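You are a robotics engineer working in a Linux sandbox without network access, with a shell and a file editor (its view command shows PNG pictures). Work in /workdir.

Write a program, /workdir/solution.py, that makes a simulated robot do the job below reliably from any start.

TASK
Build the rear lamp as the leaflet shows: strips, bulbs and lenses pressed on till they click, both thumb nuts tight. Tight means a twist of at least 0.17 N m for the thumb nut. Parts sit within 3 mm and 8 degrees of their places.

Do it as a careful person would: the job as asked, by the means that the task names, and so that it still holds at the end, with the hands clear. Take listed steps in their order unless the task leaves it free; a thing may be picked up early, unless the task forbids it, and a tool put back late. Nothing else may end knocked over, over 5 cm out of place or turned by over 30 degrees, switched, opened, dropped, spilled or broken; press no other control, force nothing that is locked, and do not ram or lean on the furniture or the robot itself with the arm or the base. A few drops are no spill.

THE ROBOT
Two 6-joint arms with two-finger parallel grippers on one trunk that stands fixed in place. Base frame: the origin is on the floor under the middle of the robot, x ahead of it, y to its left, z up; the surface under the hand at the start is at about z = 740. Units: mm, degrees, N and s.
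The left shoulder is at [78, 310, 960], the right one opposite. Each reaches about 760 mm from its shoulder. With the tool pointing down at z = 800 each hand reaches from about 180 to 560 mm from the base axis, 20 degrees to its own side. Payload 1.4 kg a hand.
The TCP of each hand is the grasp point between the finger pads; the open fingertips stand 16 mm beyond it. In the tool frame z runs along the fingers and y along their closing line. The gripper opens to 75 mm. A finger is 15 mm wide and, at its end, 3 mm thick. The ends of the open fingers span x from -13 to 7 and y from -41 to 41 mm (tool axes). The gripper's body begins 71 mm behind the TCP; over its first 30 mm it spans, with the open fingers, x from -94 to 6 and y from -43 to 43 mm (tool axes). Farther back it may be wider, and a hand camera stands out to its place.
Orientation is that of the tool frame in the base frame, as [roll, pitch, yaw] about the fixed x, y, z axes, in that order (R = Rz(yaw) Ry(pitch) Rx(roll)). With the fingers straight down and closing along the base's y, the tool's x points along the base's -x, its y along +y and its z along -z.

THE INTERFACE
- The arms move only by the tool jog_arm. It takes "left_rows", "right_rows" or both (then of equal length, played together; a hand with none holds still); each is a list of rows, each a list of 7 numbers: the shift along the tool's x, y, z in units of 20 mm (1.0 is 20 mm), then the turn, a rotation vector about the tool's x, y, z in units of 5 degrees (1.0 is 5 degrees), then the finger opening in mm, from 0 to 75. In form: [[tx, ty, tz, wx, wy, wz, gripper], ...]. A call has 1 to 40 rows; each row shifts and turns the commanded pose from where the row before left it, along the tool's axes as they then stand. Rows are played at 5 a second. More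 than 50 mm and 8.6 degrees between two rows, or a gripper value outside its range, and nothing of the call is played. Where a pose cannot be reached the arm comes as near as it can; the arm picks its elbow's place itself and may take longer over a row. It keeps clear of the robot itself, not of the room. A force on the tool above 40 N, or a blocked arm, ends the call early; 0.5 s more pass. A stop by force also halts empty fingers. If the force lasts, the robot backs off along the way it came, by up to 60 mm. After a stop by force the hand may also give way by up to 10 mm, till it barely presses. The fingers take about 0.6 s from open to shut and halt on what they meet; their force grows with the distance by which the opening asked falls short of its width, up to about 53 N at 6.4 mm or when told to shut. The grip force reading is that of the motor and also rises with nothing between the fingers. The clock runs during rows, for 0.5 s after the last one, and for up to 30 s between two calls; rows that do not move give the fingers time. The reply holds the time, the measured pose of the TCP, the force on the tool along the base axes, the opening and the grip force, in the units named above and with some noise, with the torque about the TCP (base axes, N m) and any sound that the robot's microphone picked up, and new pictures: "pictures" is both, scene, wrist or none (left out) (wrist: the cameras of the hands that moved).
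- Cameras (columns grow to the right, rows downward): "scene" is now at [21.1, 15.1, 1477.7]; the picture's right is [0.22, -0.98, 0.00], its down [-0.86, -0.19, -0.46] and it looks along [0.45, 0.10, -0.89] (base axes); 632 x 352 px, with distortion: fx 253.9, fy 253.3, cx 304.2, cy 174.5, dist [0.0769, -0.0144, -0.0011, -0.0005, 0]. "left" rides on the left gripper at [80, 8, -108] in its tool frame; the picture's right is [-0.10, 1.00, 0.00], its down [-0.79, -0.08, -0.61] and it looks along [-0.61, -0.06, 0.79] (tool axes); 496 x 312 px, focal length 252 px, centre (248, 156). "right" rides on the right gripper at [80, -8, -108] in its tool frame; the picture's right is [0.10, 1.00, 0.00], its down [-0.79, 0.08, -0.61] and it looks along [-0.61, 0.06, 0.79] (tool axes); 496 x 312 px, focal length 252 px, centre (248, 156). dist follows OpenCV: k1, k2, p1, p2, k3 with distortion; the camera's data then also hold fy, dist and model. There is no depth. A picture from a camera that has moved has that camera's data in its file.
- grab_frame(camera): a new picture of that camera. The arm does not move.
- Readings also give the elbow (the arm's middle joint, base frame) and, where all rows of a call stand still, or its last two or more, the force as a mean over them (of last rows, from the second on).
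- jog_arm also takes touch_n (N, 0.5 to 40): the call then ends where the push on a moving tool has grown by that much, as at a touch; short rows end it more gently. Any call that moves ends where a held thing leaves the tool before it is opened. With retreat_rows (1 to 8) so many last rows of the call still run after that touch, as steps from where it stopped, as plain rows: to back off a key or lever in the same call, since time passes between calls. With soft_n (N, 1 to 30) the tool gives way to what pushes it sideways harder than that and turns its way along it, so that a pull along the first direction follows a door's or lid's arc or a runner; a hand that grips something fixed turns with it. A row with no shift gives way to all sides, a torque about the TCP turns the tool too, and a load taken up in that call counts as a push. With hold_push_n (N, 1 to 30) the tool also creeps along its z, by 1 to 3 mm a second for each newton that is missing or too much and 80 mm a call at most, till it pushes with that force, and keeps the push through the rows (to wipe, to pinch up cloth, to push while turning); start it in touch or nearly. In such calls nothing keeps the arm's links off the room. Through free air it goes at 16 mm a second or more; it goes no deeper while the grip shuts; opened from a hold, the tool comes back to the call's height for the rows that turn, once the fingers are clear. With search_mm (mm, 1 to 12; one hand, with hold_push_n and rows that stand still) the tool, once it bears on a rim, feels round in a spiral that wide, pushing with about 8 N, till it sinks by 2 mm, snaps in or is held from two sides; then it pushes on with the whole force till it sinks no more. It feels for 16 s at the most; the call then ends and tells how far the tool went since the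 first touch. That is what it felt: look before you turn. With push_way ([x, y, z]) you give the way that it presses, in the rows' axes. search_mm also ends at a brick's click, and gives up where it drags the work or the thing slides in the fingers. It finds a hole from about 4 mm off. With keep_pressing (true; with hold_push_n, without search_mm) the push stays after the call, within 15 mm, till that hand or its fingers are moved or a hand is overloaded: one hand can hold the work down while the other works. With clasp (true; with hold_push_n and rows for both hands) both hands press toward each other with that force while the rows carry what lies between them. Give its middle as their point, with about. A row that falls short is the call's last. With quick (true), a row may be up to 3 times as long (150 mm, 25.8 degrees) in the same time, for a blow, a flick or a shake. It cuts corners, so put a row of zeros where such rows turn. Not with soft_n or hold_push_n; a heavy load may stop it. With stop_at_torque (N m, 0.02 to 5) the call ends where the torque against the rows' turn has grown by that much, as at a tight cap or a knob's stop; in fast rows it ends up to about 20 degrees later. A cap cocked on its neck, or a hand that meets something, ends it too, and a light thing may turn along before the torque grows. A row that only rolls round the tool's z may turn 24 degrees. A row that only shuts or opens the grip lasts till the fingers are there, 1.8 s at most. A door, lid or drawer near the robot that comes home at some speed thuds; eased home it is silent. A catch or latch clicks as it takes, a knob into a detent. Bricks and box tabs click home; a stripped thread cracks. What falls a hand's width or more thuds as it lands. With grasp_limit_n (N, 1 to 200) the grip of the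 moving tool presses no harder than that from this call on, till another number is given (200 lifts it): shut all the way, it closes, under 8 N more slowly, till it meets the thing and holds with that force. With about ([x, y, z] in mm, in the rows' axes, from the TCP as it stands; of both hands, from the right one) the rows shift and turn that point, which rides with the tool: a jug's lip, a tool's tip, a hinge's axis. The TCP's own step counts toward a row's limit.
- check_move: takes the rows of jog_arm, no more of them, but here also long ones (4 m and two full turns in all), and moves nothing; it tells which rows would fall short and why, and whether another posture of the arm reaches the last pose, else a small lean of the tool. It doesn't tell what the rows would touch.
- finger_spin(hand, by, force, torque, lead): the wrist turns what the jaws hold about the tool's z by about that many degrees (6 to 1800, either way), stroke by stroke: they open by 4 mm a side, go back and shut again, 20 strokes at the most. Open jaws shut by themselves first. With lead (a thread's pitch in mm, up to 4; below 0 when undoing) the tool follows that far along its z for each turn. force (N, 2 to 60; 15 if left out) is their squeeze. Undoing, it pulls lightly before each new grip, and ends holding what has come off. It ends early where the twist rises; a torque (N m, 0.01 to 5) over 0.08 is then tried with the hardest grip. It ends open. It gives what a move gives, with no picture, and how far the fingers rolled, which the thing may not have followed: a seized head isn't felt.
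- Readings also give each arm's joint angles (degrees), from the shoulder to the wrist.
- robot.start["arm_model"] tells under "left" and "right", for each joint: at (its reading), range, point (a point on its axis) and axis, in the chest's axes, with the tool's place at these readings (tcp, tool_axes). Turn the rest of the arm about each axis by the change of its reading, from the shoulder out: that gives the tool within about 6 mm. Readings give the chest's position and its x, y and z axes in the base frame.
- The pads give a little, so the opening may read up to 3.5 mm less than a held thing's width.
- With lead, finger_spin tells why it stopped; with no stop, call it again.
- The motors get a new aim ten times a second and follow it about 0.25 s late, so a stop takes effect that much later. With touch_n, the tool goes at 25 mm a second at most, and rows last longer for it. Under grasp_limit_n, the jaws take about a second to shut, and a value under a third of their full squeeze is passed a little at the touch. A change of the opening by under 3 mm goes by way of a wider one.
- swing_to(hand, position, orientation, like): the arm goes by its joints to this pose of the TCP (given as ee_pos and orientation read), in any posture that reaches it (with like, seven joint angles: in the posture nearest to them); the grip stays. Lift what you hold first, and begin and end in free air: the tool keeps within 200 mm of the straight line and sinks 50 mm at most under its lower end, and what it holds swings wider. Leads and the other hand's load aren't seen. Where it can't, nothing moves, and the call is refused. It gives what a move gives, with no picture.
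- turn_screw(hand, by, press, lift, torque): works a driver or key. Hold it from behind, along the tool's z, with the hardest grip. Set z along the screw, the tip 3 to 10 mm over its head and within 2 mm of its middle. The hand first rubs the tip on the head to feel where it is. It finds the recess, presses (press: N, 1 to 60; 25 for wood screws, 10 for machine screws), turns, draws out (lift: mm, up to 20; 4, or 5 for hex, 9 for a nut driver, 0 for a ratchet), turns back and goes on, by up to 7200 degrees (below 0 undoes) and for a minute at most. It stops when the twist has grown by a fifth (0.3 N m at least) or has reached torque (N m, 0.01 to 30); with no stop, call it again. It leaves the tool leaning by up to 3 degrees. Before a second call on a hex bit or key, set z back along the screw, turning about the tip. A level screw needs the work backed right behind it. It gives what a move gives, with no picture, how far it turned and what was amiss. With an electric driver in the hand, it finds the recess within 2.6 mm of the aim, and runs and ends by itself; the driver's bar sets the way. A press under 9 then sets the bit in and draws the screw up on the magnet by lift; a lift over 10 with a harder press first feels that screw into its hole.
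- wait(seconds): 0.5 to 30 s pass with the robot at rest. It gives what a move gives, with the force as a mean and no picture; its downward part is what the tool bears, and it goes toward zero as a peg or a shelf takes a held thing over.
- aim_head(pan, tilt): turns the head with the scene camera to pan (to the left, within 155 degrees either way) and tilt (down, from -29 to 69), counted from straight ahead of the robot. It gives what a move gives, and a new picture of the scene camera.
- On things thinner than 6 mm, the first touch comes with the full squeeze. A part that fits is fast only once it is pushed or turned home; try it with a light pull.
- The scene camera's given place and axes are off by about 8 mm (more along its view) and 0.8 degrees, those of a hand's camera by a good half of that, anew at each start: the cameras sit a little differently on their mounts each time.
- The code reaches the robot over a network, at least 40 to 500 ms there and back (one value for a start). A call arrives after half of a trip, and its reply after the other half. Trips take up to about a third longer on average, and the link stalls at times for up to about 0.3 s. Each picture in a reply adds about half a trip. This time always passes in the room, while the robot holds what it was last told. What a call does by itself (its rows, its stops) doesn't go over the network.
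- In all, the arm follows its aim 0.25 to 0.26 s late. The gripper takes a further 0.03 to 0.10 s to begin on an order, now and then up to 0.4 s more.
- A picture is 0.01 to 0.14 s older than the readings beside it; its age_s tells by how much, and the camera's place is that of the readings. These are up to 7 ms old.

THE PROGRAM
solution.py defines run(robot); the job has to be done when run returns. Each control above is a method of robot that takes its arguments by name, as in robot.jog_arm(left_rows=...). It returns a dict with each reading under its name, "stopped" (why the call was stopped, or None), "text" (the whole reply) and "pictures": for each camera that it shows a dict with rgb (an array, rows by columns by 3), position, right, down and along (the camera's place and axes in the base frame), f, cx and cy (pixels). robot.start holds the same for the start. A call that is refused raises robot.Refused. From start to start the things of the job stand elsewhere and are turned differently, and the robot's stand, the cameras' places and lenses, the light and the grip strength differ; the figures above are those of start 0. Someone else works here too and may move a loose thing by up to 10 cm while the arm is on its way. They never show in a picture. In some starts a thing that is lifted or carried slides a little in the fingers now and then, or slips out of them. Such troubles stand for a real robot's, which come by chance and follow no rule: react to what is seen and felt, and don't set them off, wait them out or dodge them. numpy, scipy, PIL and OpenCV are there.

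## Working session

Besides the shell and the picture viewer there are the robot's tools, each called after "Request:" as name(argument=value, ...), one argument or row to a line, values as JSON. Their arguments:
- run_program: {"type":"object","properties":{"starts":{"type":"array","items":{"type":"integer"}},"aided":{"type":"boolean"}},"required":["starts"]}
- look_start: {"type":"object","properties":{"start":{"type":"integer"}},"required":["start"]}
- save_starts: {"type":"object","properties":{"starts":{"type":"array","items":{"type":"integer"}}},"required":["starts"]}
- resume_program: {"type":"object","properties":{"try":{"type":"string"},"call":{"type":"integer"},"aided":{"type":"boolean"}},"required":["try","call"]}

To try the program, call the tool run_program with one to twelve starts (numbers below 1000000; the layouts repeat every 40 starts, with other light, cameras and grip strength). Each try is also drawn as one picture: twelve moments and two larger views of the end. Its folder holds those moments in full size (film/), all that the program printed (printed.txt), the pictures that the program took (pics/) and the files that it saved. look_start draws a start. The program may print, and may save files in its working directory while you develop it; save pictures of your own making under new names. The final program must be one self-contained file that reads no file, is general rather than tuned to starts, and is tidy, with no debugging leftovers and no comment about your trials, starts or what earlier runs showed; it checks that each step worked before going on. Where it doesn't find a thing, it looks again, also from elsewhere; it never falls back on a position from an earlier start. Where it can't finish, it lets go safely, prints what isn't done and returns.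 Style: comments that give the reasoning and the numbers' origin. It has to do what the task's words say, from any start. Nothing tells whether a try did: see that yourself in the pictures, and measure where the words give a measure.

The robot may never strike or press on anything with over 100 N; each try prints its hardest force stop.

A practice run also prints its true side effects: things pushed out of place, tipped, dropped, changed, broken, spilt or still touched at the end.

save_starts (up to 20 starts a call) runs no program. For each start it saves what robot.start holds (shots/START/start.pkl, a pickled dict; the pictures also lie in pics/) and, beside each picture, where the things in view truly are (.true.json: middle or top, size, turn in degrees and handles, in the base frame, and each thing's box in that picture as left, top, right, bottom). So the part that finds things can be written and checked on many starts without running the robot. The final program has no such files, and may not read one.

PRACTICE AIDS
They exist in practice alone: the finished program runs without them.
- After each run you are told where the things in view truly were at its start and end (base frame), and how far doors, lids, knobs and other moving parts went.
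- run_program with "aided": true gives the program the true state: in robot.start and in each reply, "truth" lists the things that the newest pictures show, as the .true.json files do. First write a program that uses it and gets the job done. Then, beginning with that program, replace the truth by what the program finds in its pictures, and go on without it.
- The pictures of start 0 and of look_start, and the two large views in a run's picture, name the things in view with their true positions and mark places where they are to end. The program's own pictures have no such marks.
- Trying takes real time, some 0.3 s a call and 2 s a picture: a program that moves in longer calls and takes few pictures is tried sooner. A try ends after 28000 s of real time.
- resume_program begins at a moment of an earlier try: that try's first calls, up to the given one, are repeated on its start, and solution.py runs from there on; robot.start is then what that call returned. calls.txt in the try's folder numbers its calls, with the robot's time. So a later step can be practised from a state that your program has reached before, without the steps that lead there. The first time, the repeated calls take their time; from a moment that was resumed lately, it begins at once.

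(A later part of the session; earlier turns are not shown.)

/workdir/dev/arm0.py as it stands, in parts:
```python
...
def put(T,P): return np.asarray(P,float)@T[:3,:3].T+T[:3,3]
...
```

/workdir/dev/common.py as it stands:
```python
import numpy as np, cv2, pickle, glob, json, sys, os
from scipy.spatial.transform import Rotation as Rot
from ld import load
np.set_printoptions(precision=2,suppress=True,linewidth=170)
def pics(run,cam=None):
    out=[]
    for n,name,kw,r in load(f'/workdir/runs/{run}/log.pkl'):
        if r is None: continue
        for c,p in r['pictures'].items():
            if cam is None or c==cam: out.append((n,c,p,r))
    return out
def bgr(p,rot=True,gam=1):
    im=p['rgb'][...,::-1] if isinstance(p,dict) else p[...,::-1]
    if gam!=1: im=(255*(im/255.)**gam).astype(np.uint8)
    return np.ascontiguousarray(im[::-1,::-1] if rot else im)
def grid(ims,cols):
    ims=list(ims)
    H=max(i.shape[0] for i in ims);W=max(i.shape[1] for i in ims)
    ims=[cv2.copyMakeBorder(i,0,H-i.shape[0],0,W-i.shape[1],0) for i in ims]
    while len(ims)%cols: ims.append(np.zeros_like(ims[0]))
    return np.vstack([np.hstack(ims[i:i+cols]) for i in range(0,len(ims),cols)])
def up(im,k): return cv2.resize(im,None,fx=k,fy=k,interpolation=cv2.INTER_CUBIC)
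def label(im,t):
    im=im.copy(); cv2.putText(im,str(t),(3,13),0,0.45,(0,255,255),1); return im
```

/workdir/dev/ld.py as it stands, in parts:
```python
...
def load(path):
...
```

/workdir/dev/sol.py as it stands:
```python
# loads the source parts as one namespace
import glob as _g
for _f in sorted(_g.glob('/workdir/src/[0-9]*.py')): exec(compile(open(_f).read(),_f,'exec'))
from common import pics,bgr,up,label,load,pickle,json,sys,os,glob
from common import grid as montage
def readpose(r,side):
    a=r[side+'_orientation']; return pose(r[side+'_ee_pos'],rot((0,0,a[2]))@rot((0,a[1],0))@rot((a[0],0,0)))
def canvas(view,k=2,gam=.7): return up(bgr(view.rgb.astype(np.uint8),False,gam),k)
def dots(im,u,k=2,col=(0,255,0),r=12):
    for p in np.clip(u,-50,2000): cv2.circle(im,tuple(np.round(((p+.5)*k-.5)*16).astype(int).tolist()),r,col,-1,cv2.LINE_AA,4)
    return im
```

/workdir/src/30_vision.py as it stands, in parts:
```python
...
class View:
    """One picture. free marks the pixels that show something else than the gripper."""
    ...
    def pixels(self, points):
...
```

```bash
cd /workdir && cat solution.py | tail -150; cat dev/t10.py dev/t14.py dev/t15.py
```

```text
import numpy as np, cv2
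from scipy.spatial.transform import Rotation as Rot
np.set_printoptions(precision=2,suppress=True,linewidth=160)
DOWN=np.diag([-1.,1,-1])
def rot(v): return Rot.from_rotvec(np.radians(np.asarray(v,float))).as_matrix()
def pose(p=(0,0,0),R=np.eye(3)):
    T=np.eye(4);T[:3,:3]=R;T[:3,3]=p;return T
def inv(T): return pose(-T[:3,:3].T@T[:3,3],T[:3,:3].T)
def put(T,P): return np.asarray(P,float)@T[:3,:3].T+T[:3,3]
def step(x): return pose(x[:3],rot(x[3:6]))
def gap(A,B):
    D=inv(A)@B; return np.r_[D[:3,3],Rot.from_matrix(D[:3,:3]).as_rotvec(degrees=True)]
def tool(p,yaw=0,tilt=0): return pose(p,rot((0,0,yaw))@rot((0,-tilt,0))@DOWN)
LO=np.array([-148,-88,15,-88,2,-118.]);HI=np.array([173,118,175,88,178,118.])
def fk(s,q):
    T=pose((60,300*s,960),rot((0,0,-s*q[0])))@pose((20,0,0),rot((0,q[1],0)))@pose((0,0,264),rot((0,q[2]-90,0)))@pose((245,0,60),rot((0,q[3]-90,0)))@pose((0,0,-74),rot((s*(q[4]-90),0,0))@rot((0,0,s*q[5])))
    return T@pose((-44,0,-166.3),DOWN)
def ik(s,T):
    W=put(T,(-44,0,-166.3))-(60,300*s,960); az=np.degrees(np.arctan2(W[1],W[0]))
    Q=rot((0,0,-az))@T[:3,:3]@DOWN
    a=-np.arcsin(np.clip(Q[1,2],-1,1)); ph=np.arctan2(Q[0,2],Q[2,2]); b=np.arctan2(Q[1,0],Q[1,1])
    r=np.hypot(W[0],W[1])+74*np.sin(ph)-20; z=W[2]+74*np.cos(ph); d=np.hypot(r,z); l1,l2=264,np.hypot(245,60)
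    if d>l1+l2-1: return None
    q2=90-np.degrees(np.arctan2(z,r)+np.arccos(np.clip((l1*l1+d*d-l2*l2)/(2*l1*d),-1,1)))
    q3=193.76-np.degrees(np.arccos(np.clip((l1*l1+l2*l2-d*d)/(2*l1*l2),-1,1)))
    q=np.array([-s*az,q2,q3,np.degrees(ph)-q2-q3+180,90+s*np.degrees(a),s*np.degrees(b)])
    return q if ((q>LO+2)&(q<HI-2)).all() else None
class Arm:
    def __init__(s,robot,side):
        s.r=robot;s.side=side;s.s=1 if side=='left' else -1;s.last=robot.start
        s.cmd=s.read(); s.g=75.; s.base=np.array([60,300.*s.s])
    def read(s): return pose(s.last[s.side+'_ee_pos'],Rot.from_euler('xyz',s.last[s.side+'_orientation'],degrees=True).as_matrix())
    def q(s): return np.delete(np.array(s.last[s.side+'_joint angles']),2)
    def play(s,path,g=None,still=0,**kw):
        s.g=s.g if g is None else g; path=list(path)+[path[-1] if len(path) else s.cmd]*still
        while path:
            part,path=path[:40],path[40:]; rows=[]
            for T in part:
                d=gap(s.cmd,T); rows.append([*map(float,d[:3]/20),*map(float,d[3:]/5),float(s.g)]); s.cmd=T
            k=dict(kw)
            if path: k.pop('pictures',None)
            s.last=s.r.jog_arm(**{s.side+'_rows':rows},**k)
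            odd=[l for l in s.last['text'].split('\n') if not l.startswith(('left_','right_','chest','head','t:')) and 'allow' not in l]
            if odd: print(s.side,s.last['t'],odd)
            if s.last['stopped'] or any('out of reach' in l for l in odd):
                s.cmd=s.read(); break
        return s.last
    def line(s,T,mm=30,deg=7,**kw):
        d=gap(s.cmd,T); n=int(max(1,np.ceil(np.linalg.norm(d[:3])/mm),np.ceil(np.linalg.norm(d[3:])/deg)))
        return s.play([s.cmd@step(d*(i+1)/n) for i in range(n)],**kw)
    def jpath(s,q0,q1):
        for n in range(1,200):
            P=[fk(s.s,q0+(q1-q0)*i/n) for i in range(n+1)]
            D=np.array([gap(a,b) for a,b in zip(P,P[1:])])
            if np.linalg.norm(D[:,:3],axis=1).max()<45 and np.linalg.norm(D[:,3:],axis=1).max()<8: return P[1:]
    def go(s,T,**kw):
        q1=ik(s.s,T); q0=ik(s.s,s.cmd)
        if q0 is None: q0=s.q()
        if q1 is None: return None
        return s.play(s.jpath(q0,q1),**kw)
    def polar(s,az,r,z,turn=0,tilt=0):
        return tool([*(s.base+r*np.array([np.cos(np.radians(az)),np.sin(np.radians(az))])),z],az+turn,tilt)
import pickle as _pk
class Logged:
    """development only: records every call and reply"""
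    def __init__(s,robot):
        s._r=robot; s.start=robot.start; s.Refused=robot.Refused
        s._f=open('log.pkl','wb'); s._n=0; s._put('start',{},robot.start)
    def _put(s,name,kw,r):
        _pk.dump((s._n,name,kw,r),s._f); s._f.flush(); s._n+=1
    def note(s,*a):
        _pk.dump((s._n-1,'note',a,None),s._f); s._f.flush()
    def __getattr__(s,name):
        fn=getattr(s._r,name)
        def call(**kw):
            r=fn(**kw); s._put(name,kw,r); return r
        return call
def run(robot):
    robot=Logged(robot); rng=np.random.default_rng(int(robot.start['left_ee_pos'][0]*10))
    L=Arm(robot,'left');R=Arm(robot,'right')
    seen={}
    def note(r):
        for t in r.get('truth') or []: seen[(t['name'],round(t['centre'][0]/8),round(t['centre'][1]/8))]=t
    note(robot.start)
    for A in (L,R): A.go(A.polar(85*A.s,220,980))
    note(robot.aim_head(pan=18,tilt=62))
    H=[t for t in seen.values() if t['name']=='lamp housing'][0]; hc=np.array(H['centre'][:2])
    for A in (L,R):
        for g in (75,45,15): A.go(A.polar(35*A.s,330,1150,0,55),g=g,still=3,pictures='wrist')
        for az in ((75,35,-5,-45) if A.s>0 else (-10,30,60)):
            note(A.go(A.polar(az,260,950,0,0),g=0.5,still=1,pictures='wrist'))
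        d=hc-A.base; az=np.degrees(np.arctan2(d[1],d[0])); r=np.hypot(*d)
        for da,dr,z,turn,tilt in ((0,-50,900,0,0),(0,-20,850,50,10),(0,-20,850,-50,10),(10,-90,860,0,25),(-10,-30,860,0,-8)):
            for k in range(30):
                T=A.polar(az+da,r+dr-10*k,z,turn,tilt)
                if ik(A.s,T) is not None and r+dr-10*k<470: break
            note(A.go(T,g=75,still=1,pictures='wrist'))
        things=[t for t in seen.values() if t['name'] not in('lamp housing',)]
        n=0
        for t in sorted(things,key=lambda t:np.arctan2(t['centre'][1]-A.base[1],t['centre'][0]-60)*A.s):
            c=np.array(t['centre'][:2]); d=c-A.base
            if np.hypot(*d)>np.hypot(*(c-(R if A is L else L).base)) or np.hypot(*d)<210: continue
            az=np.degrees(np.arctan2(d[1],d[0])); r=np.hypot(*d)
            views=[(-15,835,rng.uniform(-20,20),10)]
            if 'bulb' in t['name']: views+=[(-10,820,25,28),(-10,820,-25,28)]
            for dr,z,turn,tilt in views:
                T=A.polar(az,min(r+dr,480),z,turn,tilt)
                if ik(A.s,T) is None: continue
                P=A.cmd.copy(); P[2,3]=max(P[2,3],860)
                if np.linalg.norm(T[:2,3]-P[:2,3])>60 and ik(A.s,P) is not None: A.line(P)
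                robot.note('closeup',t)
                note(A.go(T,g=75,still=1,pictures='wrist'))
        P=A.cmd.copy(); P[2,3]=870; A.go(P)
        A.go(A.polar(85*A.s,220,980))
    robot.note('things',list(seen.values()))
    print(len(seen))
from replay import *
out={}
for st in (41,43,44,47,55,64):
    w,head,v,info=start_world(*pics(f'006_start{st}','scene')[1][2:]); hands={}
    for side in ('left','right'):
        h=hands[side]=Hand(side); w.filter.add(h,h.SIGMAS); P=pics(f'006_start{st}',side); vs=[]
        for n,c,p,r in P[1:4]:
            v=View(p); v.opening=r[side+'_opening']; vs.append(v)
        h.mount,sh=h.find_mount(vs)
        k=8 if side=='left' else 7
        for n,c,p,r in P[4:]:
            v=handview(w,h,p,r); free=w.unhidden(v,None,[]); H=w.housing
            M,slots,A=w.link(v,H); S=w.filter.spread(slots,A)
            e,at,_=v.outline(H.shape,M,free)
            if len(e)<60: continue
            sd=np.sqrt(np.diag(S)); y=heading(H.T[:3,0]); start=None; re=(4,3,2,2); s=0
            if sd[:2].max()>2.5 or sd[5]>.8:
                s,start=w.search(v,H.shape,H.T[:3,3],min(60,4*sd[:2].max()+6),3,y+np.arange(-4,5)*max(1,sd[5]*.7),free); re=(10,7,5,3,2,2)
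            ok=w.observe(v,H,free,start,reaches=re,worth=60)
            x,share,cnt,md=v.last
            print(st,side[0],n,'s%.2f'%s,'ok' if ok else 'NO',cnt,round(share,2),'d',round(md,1),x.round(1),sd.round(1))
        print('   ',h.error.round(2))
    print(H.T[:3,3],heading(H.T[:3,0])); out[st]=(w,hands)
pickle.dump(out,open('cal6.pkl','wb'))
from sol import *
from scipy.optimize import least_squares
np.set_printoptions(legacy='1.25',precision=1)
O=pickle.load(open('obs6.pkl','rb'))
for model,sig in (('joints+base',[3]*6+[.01]*3+[.5]*3+[.2]*3),('joints+sag+base',[3]*6+[.5]*3+[1]*3+[.3]*3)):
  print(model); sig=np.array(sig)
  for (st,side),(tr,X,obs) in O.items():
    if len(obs)<3: continue
    h=Hand(side); h.mount=X
    def res(z,raw=False):
        H=pose((*tr['centre'][:2],740),(0,0,tr['yaw']))@pose(turn=(0,0,z[18])); H=shifted(H,-z[15:18]); R=[]
        for n,q,lev,M,post,sh in obs:
            h.error[:15]=z[:15]; T=h.true(q,0,lev)
            if n not in C:
                A=slopes(lambda d:gap(M,inv(h.true(q,np.r_[np.zeros(15),d],lev)@X)@H),6)
                C[n]=np.linalg.cholesky(np.linalg.inv(post+A@np.diag(np.square(h.PLAY))@A.T+np.diag([.04]*3+[.002]*3))).T
            R.append(C[n]@gap(M,inv(T@X)@H))
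        return np.r_[np.concatenate(R),z/np.r_[sig,30,30,30,.3]]
    C={}; z=least_squares(res,np.zeros(19)).x; C={}; z=least_squares(res,z).x; r=res(z)
    S=load(f'/workdir/runs/006_start{st}/log.pkl')[0][3]; T0=readpose(S,side); e=h.true(joints(h.sign,T0))[:3,3]+z[15:18]-T0[:3,3]
    e2=[h.true(joints(h.sign,T))[:3,3]+z[15:18]-T[:3,3] for T in (tool_pose((400,250*h.sign,800)),tool_pose((350,300*h.sign,950)))]
    print(st,side[0],len(obs),'chi %.2f'%np.sqrt(np.mean(r[:-19]**2)),z[:9],z[15:18],'start',T0[:3,3].round(0),e,*e2)
from replay import *
np.set_printoptions(precision=2)
O=pickle.load(open('obs6.pkl','rb'))
names='zf zb zs pitch sv sr sh sch fu fv fl fw fh hl hw bev'.split()
D=np.array([0,0,0,74,17.8,11.9,10.4,1.4,100,-41.2,48.3,15.5,3.8,195,62,2.5]); deck=22.
def model(D):
    zf,zb,zs,pitch,sv,sr,sh,sch,fu,fv,fl,fw,fh,hl,hw,bev=D; s=Shape()
    s.boxed((195,62),[(-9,0),(0,0),(0,deck-bev),(-bev,deck),(-9,deck)],DARKER,spacing=7,trim=8); E=s.edges; E[:,0]*=hl/195; E[:,1]*=hw/62
    low=E[:,2]==0; E[low,2]=np.where(E[low,7]<-.5,zf,np.where(E[low,7]>.5,zb,zs))
    for k in range(4): s.turned([(0,deck),(sr,deck),(sr,deck+sh-sch),(sr-sch,deck+sh),(0,deck+sh)],LIGHTER,((k-1.5)*pitch,sv))
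    for sg in (-1,1):
        n=len(s.edges); s.boxed((48,15),[(-1,deck),(0,deck),(0,deck+fh),(-1,deck+fh)],LIGHTER); s.edges[n:,:2]=s.edges[n:,:2]*(fl/48,fw/15)+(sg*fu,fv)
    s.edges=np.c_[s.edges,np.arange(len(s.edges))]
    return s
data=[]
for (st,side),(tr,X,obs) in O.items():
    P={n:(p,r) for n,c,p,r in pics(f'006_start{st}',side)}
    for n,q,lev,M,post,sh in obs:
        if norm(M[:3,3])>360: continue
        p,r=P[n]; v=View(p); v.paint(v.free,[put(inv(X),l) for l in finger_shape(r[side+'_opening'],X[:3,3]).lumps],0,2); v.free[:2]=v.free[-2:]=0; v.free[:,:2]=v.free[:,-2:]=0
        data.append([st,n,v,M,5 if st==43 else 1])
print(len(data),sum(d[0]==43 for d in data))
free=[j for j in range(len(D)) if names[j]!='hl']
for reach in (5,5,5,4,4,4,3,3,3,2,2,2):
    S0=model(D); dE=[(model(D+1e-3*np.eye(len(D))[j]).edges-S0.edges)[:,:3] for j in free]
    S=np.eye(len(free))*1e-2; g=np.zeros(len(free)); st=[]; R=[]; shares=[]
    for d in data:
        v,M=d[2],d[3]; e,at,nr=v.outline(S0,M,v.free)
        ray=inv(M)[:3,3]-e[:,:3]; k=~((e[:,2]<10)&((ray*e[:,6:9]).sum(1)/norm(ray,axis=1)<.3)); e,at,nr=e[k],at[k],nr[k]
        dist,ok=v.nearest_edges(at,nr,e[:,9:12],reach,1.2); i=e[:,13].astype(int)
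        f=lambda M,P:(v.pixels(put(M,P))*nr).sum(1); f0=f(M,e[:,:3])
        A=np.c_[slopes(lambda x:f(M@step(x),e[:,:3]),6),np.ones(len(e))]; B=np.stack([(f(M,e[:,:3]+q[i])-f0)/1e-3 for q in dE],1); r=-dist
        w=ok/(1+(r/(reach/3))**2)**2*d[4]; AA=np.linalg.inv(A.T@(A*w[:,None])+np.diag([1e-3]*6+[30])); AB=A.T@(B*w[:,None]); Ar=A.T@(w*r)
        S+=B.T@(B*w[:,None])-AB.T@AA@AB; g+=B.T@(w*r)-AB.T@AA@Ar; st.append((AA,AB,Ar)); R.append(r[ok]); shares.append(np.mean(ok&(abs(r)<.8)))
    dD=-np.linalg.solve(S,g); D[free]+=dD
    for d,(AA,AB,Ar) in zip(data,st): d[3]=d[3]@step(-AA@(Ar+AB@dD))
    print(round(np.median(np.abs(np.concatenate(R))),3),round(np.mean(shares),2),round(np.mean([s for s,d in zip(shares,data) if d[0]==43]),2),dict(zip(names,D.round(2).tolist())))
pickle.dump([(d[0],d[1],d[3]) for d in data],open('hM.pkl','wb'))
ims=[dots(canvas(d[2],1.9),d[2].outline(model(D),d[3],d[2].free)[1],1.9) for d in data if (d[0],d[1]) in ((43,13),(43,11),(43,18),(44,14))]
cv2.imwrite('../v/a.png',montage(ims,2))
```

View /workdir/start0/pics/000_scene.png

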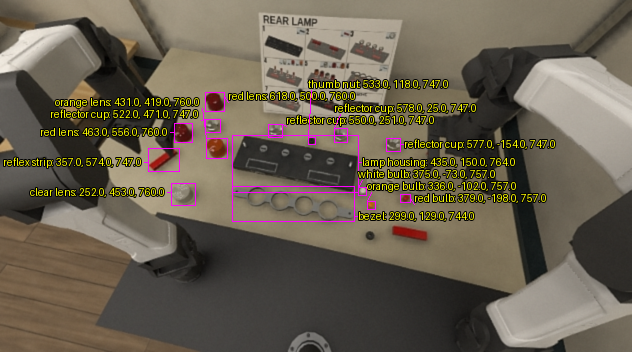

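```bash
cd /workdir && ls -lat v | head -50; cat runs/006_start41/calls.txt | head -20; ls runs/006_start41; cat runs/006_start41/printed.txt | head -20
```

```text
total 25568
-rw-r--r-- 1 agent agent 2751129 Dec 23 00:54 a.png
-rw-r--r-- 1 agent agent   16065 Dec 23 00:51 o.txt
drwxr-xr-x 2 agent agent    4096 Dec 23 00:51 .
-rw-r--r-- 1 agent agent  330099 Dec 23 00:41 cu_bezel.png
-rw-r--r-- 1 agent agent  371342 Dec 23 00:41 cu_strip.png
-rw-r--r-- 1 agent agent  332402 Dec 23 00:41 cu_nut.png
-rw-r--r-- 1 agent agent 1523851 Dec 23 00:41 cu_lens.png
-rw-r--r-- 1 agent agent 1340099 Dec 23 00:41 cu_cup.png
-rw-r--r-- 1 agent agent 1512642 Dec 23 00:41 cu_bulb.png
drwxr-xr-x 9 agent agent    4096 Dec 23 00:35 ..
-rw-r--r-- 1 agent agent 1600221 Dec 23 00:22 c.png
-rw-r--r-- 1 agent agent 2354969 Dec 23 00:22 b.png
-rw-r--r-- 1 agent agent 1142578 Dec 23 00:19 s0.png
-rw-r--r-- 1 agent agent 2479500 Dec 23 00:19 sc32.png
-rw-r--r-- 1 agent agent 2685657 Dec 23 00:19 sc24.png
-rw-r--r-- 1 agent agent 2513626 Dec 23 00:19 sc16.png
-rw-r--r-- 1 agent agent 2613213 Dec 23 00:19 sc8.png
-rw-r--r-- 1 agent agent 2579368 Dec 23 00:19 sc0.png
1 2.9 s jog_arm
2 6.2 s jog_arm
3 7.6 s aim_head
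4 11.2 s jog_arm
5 13.3 s jog_arm
6 15.3 s jog_arm
7 18.4 s jog_arm
8 20.8 s jog_arm
9 23.2 s jog_arm
10 25.7 s jog_arm
11 28.1 s jog_arm
12 30.7 s jog_arm
13 34.6 s jog_arm
14 37.4 s jog_arm
15 39.6 s jog_arm
16 40.9 s jog_arm
17 43.4 s jog_arm
18 44.6 s jog_arm
19 45.8 s jog_arm
20 47.1 s jog_arm
calls.txt
film
film.png
log.pkl
pics
printed.txt
solution.py
right 6.2 ['the right forearm leant on something, up to 49 N', 'hardest press of base, trunk or arm so far: 43 N', 'stops so far: 1', 'stopped in row 13 (right hand): the arm was blocked (forearm on something outside); the commanded pose is now the measured one']
left 11.2 ['the right forearm leant on something, up to 8 N', 'hardest press of base, trunk or arm so far: 43 N', 'stops so far: 1']
left 13.3 ['the right forearm leant on something, up to 7 N', 'hardest press of base, trunk or arm so far: 43 N', 'stops so far: 1']
left 15.3 ['the right forearm leant on something, up to 7 N', 'hardest press of base, trunk or arm so far: 43 N', 'stops so far: 1']
left 18.4 ['the right forearm leant on something, up to 8 N', 'hardest press of base, trunk or arm so far: 43 N', 'stops so far: 1']
left 20.8 ['the right forearm leant on something, up to 8 N', 'hardest press of base, trunk or arm so far: 43 N', 'stops so far: 1']
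left 23.2 ['the right forearm leant on something, up to 8 N', 'hardest press of base, trunk or arm so far: 43 N', 'stops so far: 1']
left 25.7 ['the right forearm leant on something, up to 7 N', 'hardest press of base, trunk or arm so far: 43 N', 'stops so far: 1']
left 28.1 ['the right forearm leant on something, up to 8 N', 'hardest press of base, trunk or arm so far: 43 N', 'stops so far: 1']
left 30.7 ['the right forearm leant on something, up to 7 N', 'hardest press of base, trunk or arm so far: 43 N', 'stops so far: 1']
left 34.6 ['the right forearm leant on something, up to 7 N', 'hardest press of base, trunk or arm so far: 43 N', 'stops so far: 1']
left 37.4 ['the right forearm leant on something, up to 8 N', 'hardest press of base, trunk or arm so far: 43 N', 'stops so far: 1']
left 39.6 ['the right forearm leant on something, up to 8 N', 'hardest press of base, trunk or arm so far: 43 N', 'stops so far: 1']
left 40.9 ['the right forearm leant on something, up to 8 N', 'hardest press of base, trunk or arm so far: 43 N', 'stops so far: 1']
left 43.4 ["left hand out of reach, approached as far as the arm can: row 8 (row 8: the arm would meet the robot's body; short by 4.0 mm and 1.0 degrees)", 'the right forearm leant on something, up to 8 N', 'hardest press of base, trunk or arm so far: 43 N', 'stops so far: 1']
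left 44.6 ["left hand out of reach, approached as far as the arm can: row 1 (row 1: the arm would meet the robot's body; short by 8.0 mm and 7.0 degrees)", 'the right forearm leant on something, up to 7 N', 'hardest press of base, trunk or arm so far: 43 N', 'stops so far: 1']
left 45.8 ["left hand out of reach, approached as far as the arm can: row 1 (row 1: the arm would meet the robot's body; short by 11.0 mm and 7.0 degrees)", 'the right forearm leant on something, up to 7 N', 'hardest press of base, trunk or arm so far: 43 N', 'stops so far: 1']
left 47.1 ['the right forearm leant on something, up to 7 N', 'hardest press of base, trunk or arm so far: 43 N', 'stops so far: 1']
left 49.5 ['the right forearm leant on something, up to 7 N', 'hardest press of base, trunk or arm so far: 43 N', 'stops so far: 1']
left 50.8 ['the right forearm leant on something, up to 7 N', 'hardest press of base, trunk or arm so far: 43 N', 'stops so far: 1']
```

View /workdir/v/cu_bulb.png

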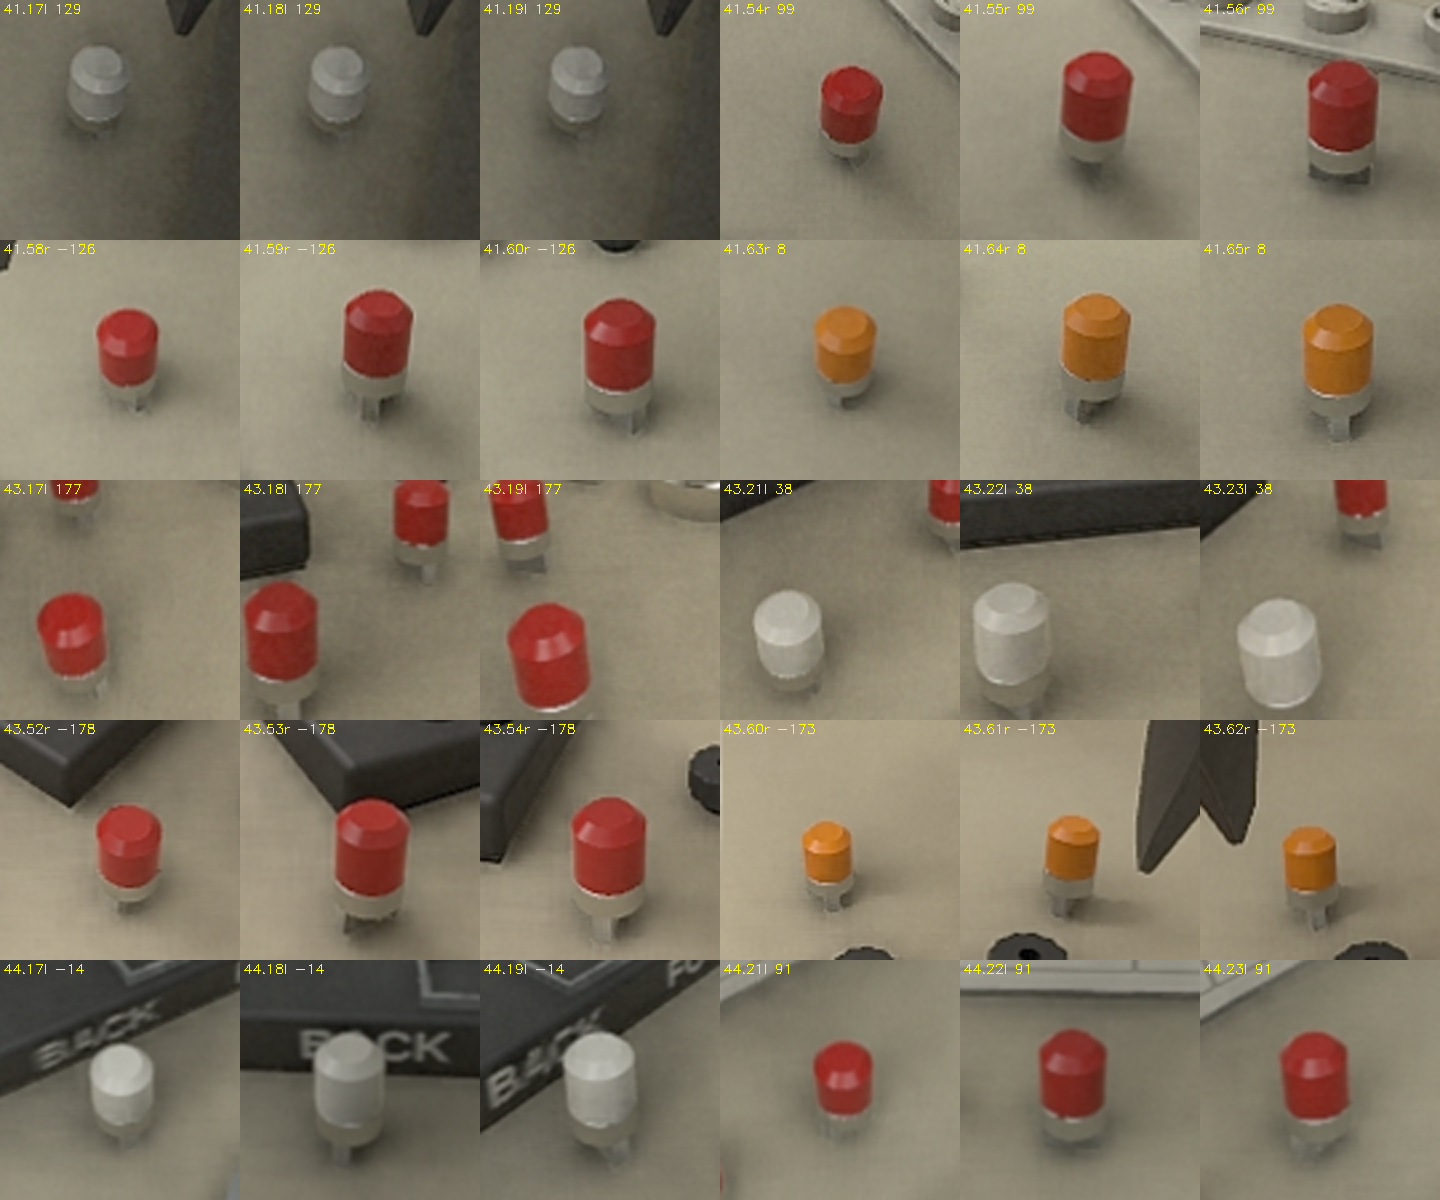

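View /workdir/v/a.png

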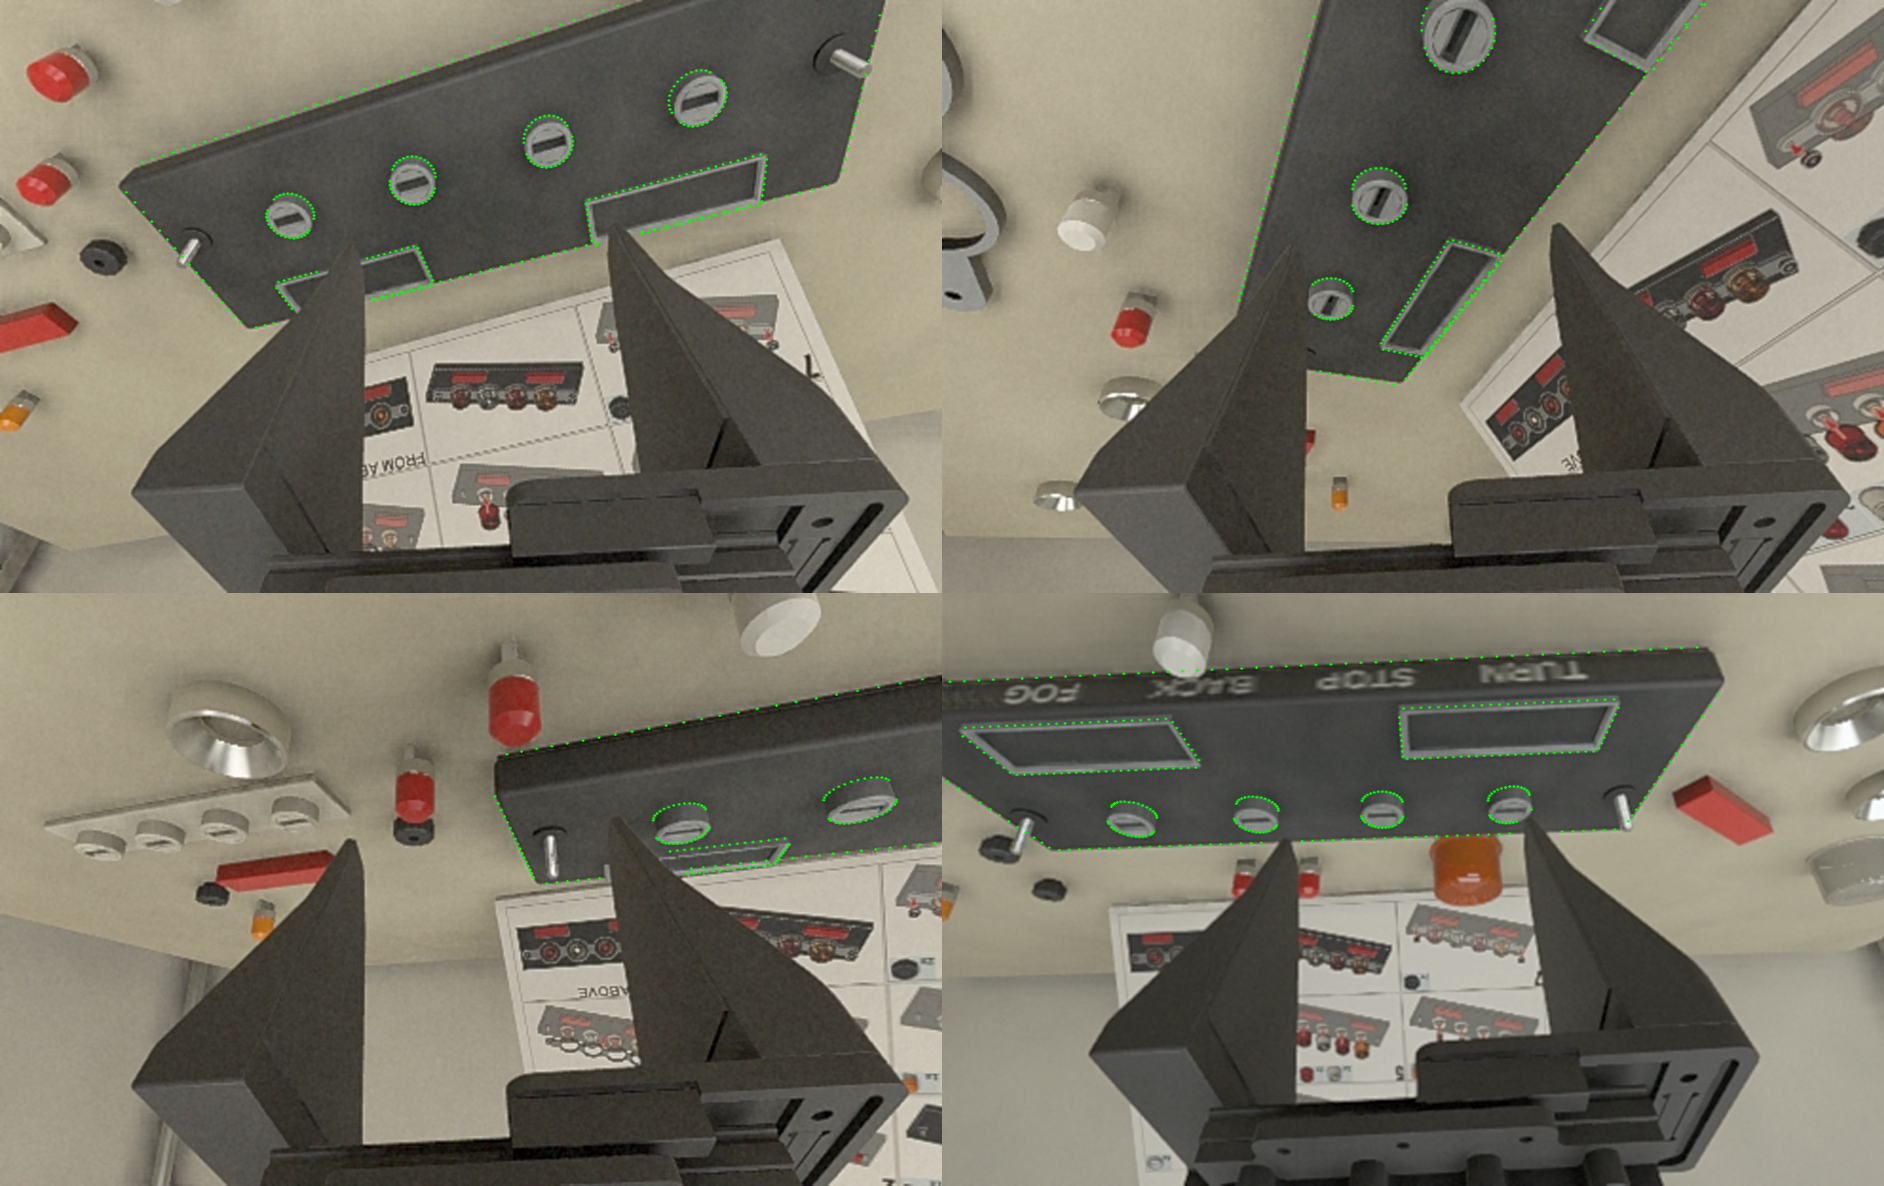

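```bash
cd /workdir/dev && cat > t17.py <<'E'
from sol import *
HM=pickle.load(open('hM.pkl','rb')); O=pickle.load(open('obs6.pkl','rb'))
P={}
for st in (41,43,44,47,55,64):
    for n,c,p,r in pics(f'006_start{st}'):
        if c!='scene': P[st,n]=p
rows=[]
for pts,h in (([(u,17,30) for u in (-111,-37,37,111)],20),([(-175,17,34),(175,17,34)],24),([(u,-42,24) for u in (-140,-60,60,140)],24)):
    c=[]
    for st,n,M in HM:
        v=View(P[st,n])
        for pt in pts:
            X=put(M,pt); u=v.pixels(X)
            if 40<u[0]<456 and 30<u[1]<120 or 190<u[0]<300 and 30<u[1]<190: c.append((X[2],st,n,u))
    c.sort(key=lambda a:a[0]); seen=set(); ims=[]
    for z,st,n,u in c:
        if (st,n) in seen: continue
        seen.add((st,n)); k=int(h*252/z)
        im=cv2.getRectSubPix(bgr(P[st,n],False,.7),(2*k,2*k),tuple(map(float,u)))[::-1,::-1]
        ims.append(label(cv2.resize(np.ascontiguousarray(im),(260,260),interpolation=cv2.INTER_CUBIC),f'{st}.{n} {z:.0f}'))
        if len(ims)==6: break
    rows+=ims
cv2.imwrite('../v/a.png',montage(rows,6))
E
OMP_NUM_THREADS=1 python t17.py && echo ok
```

```text
ok
```

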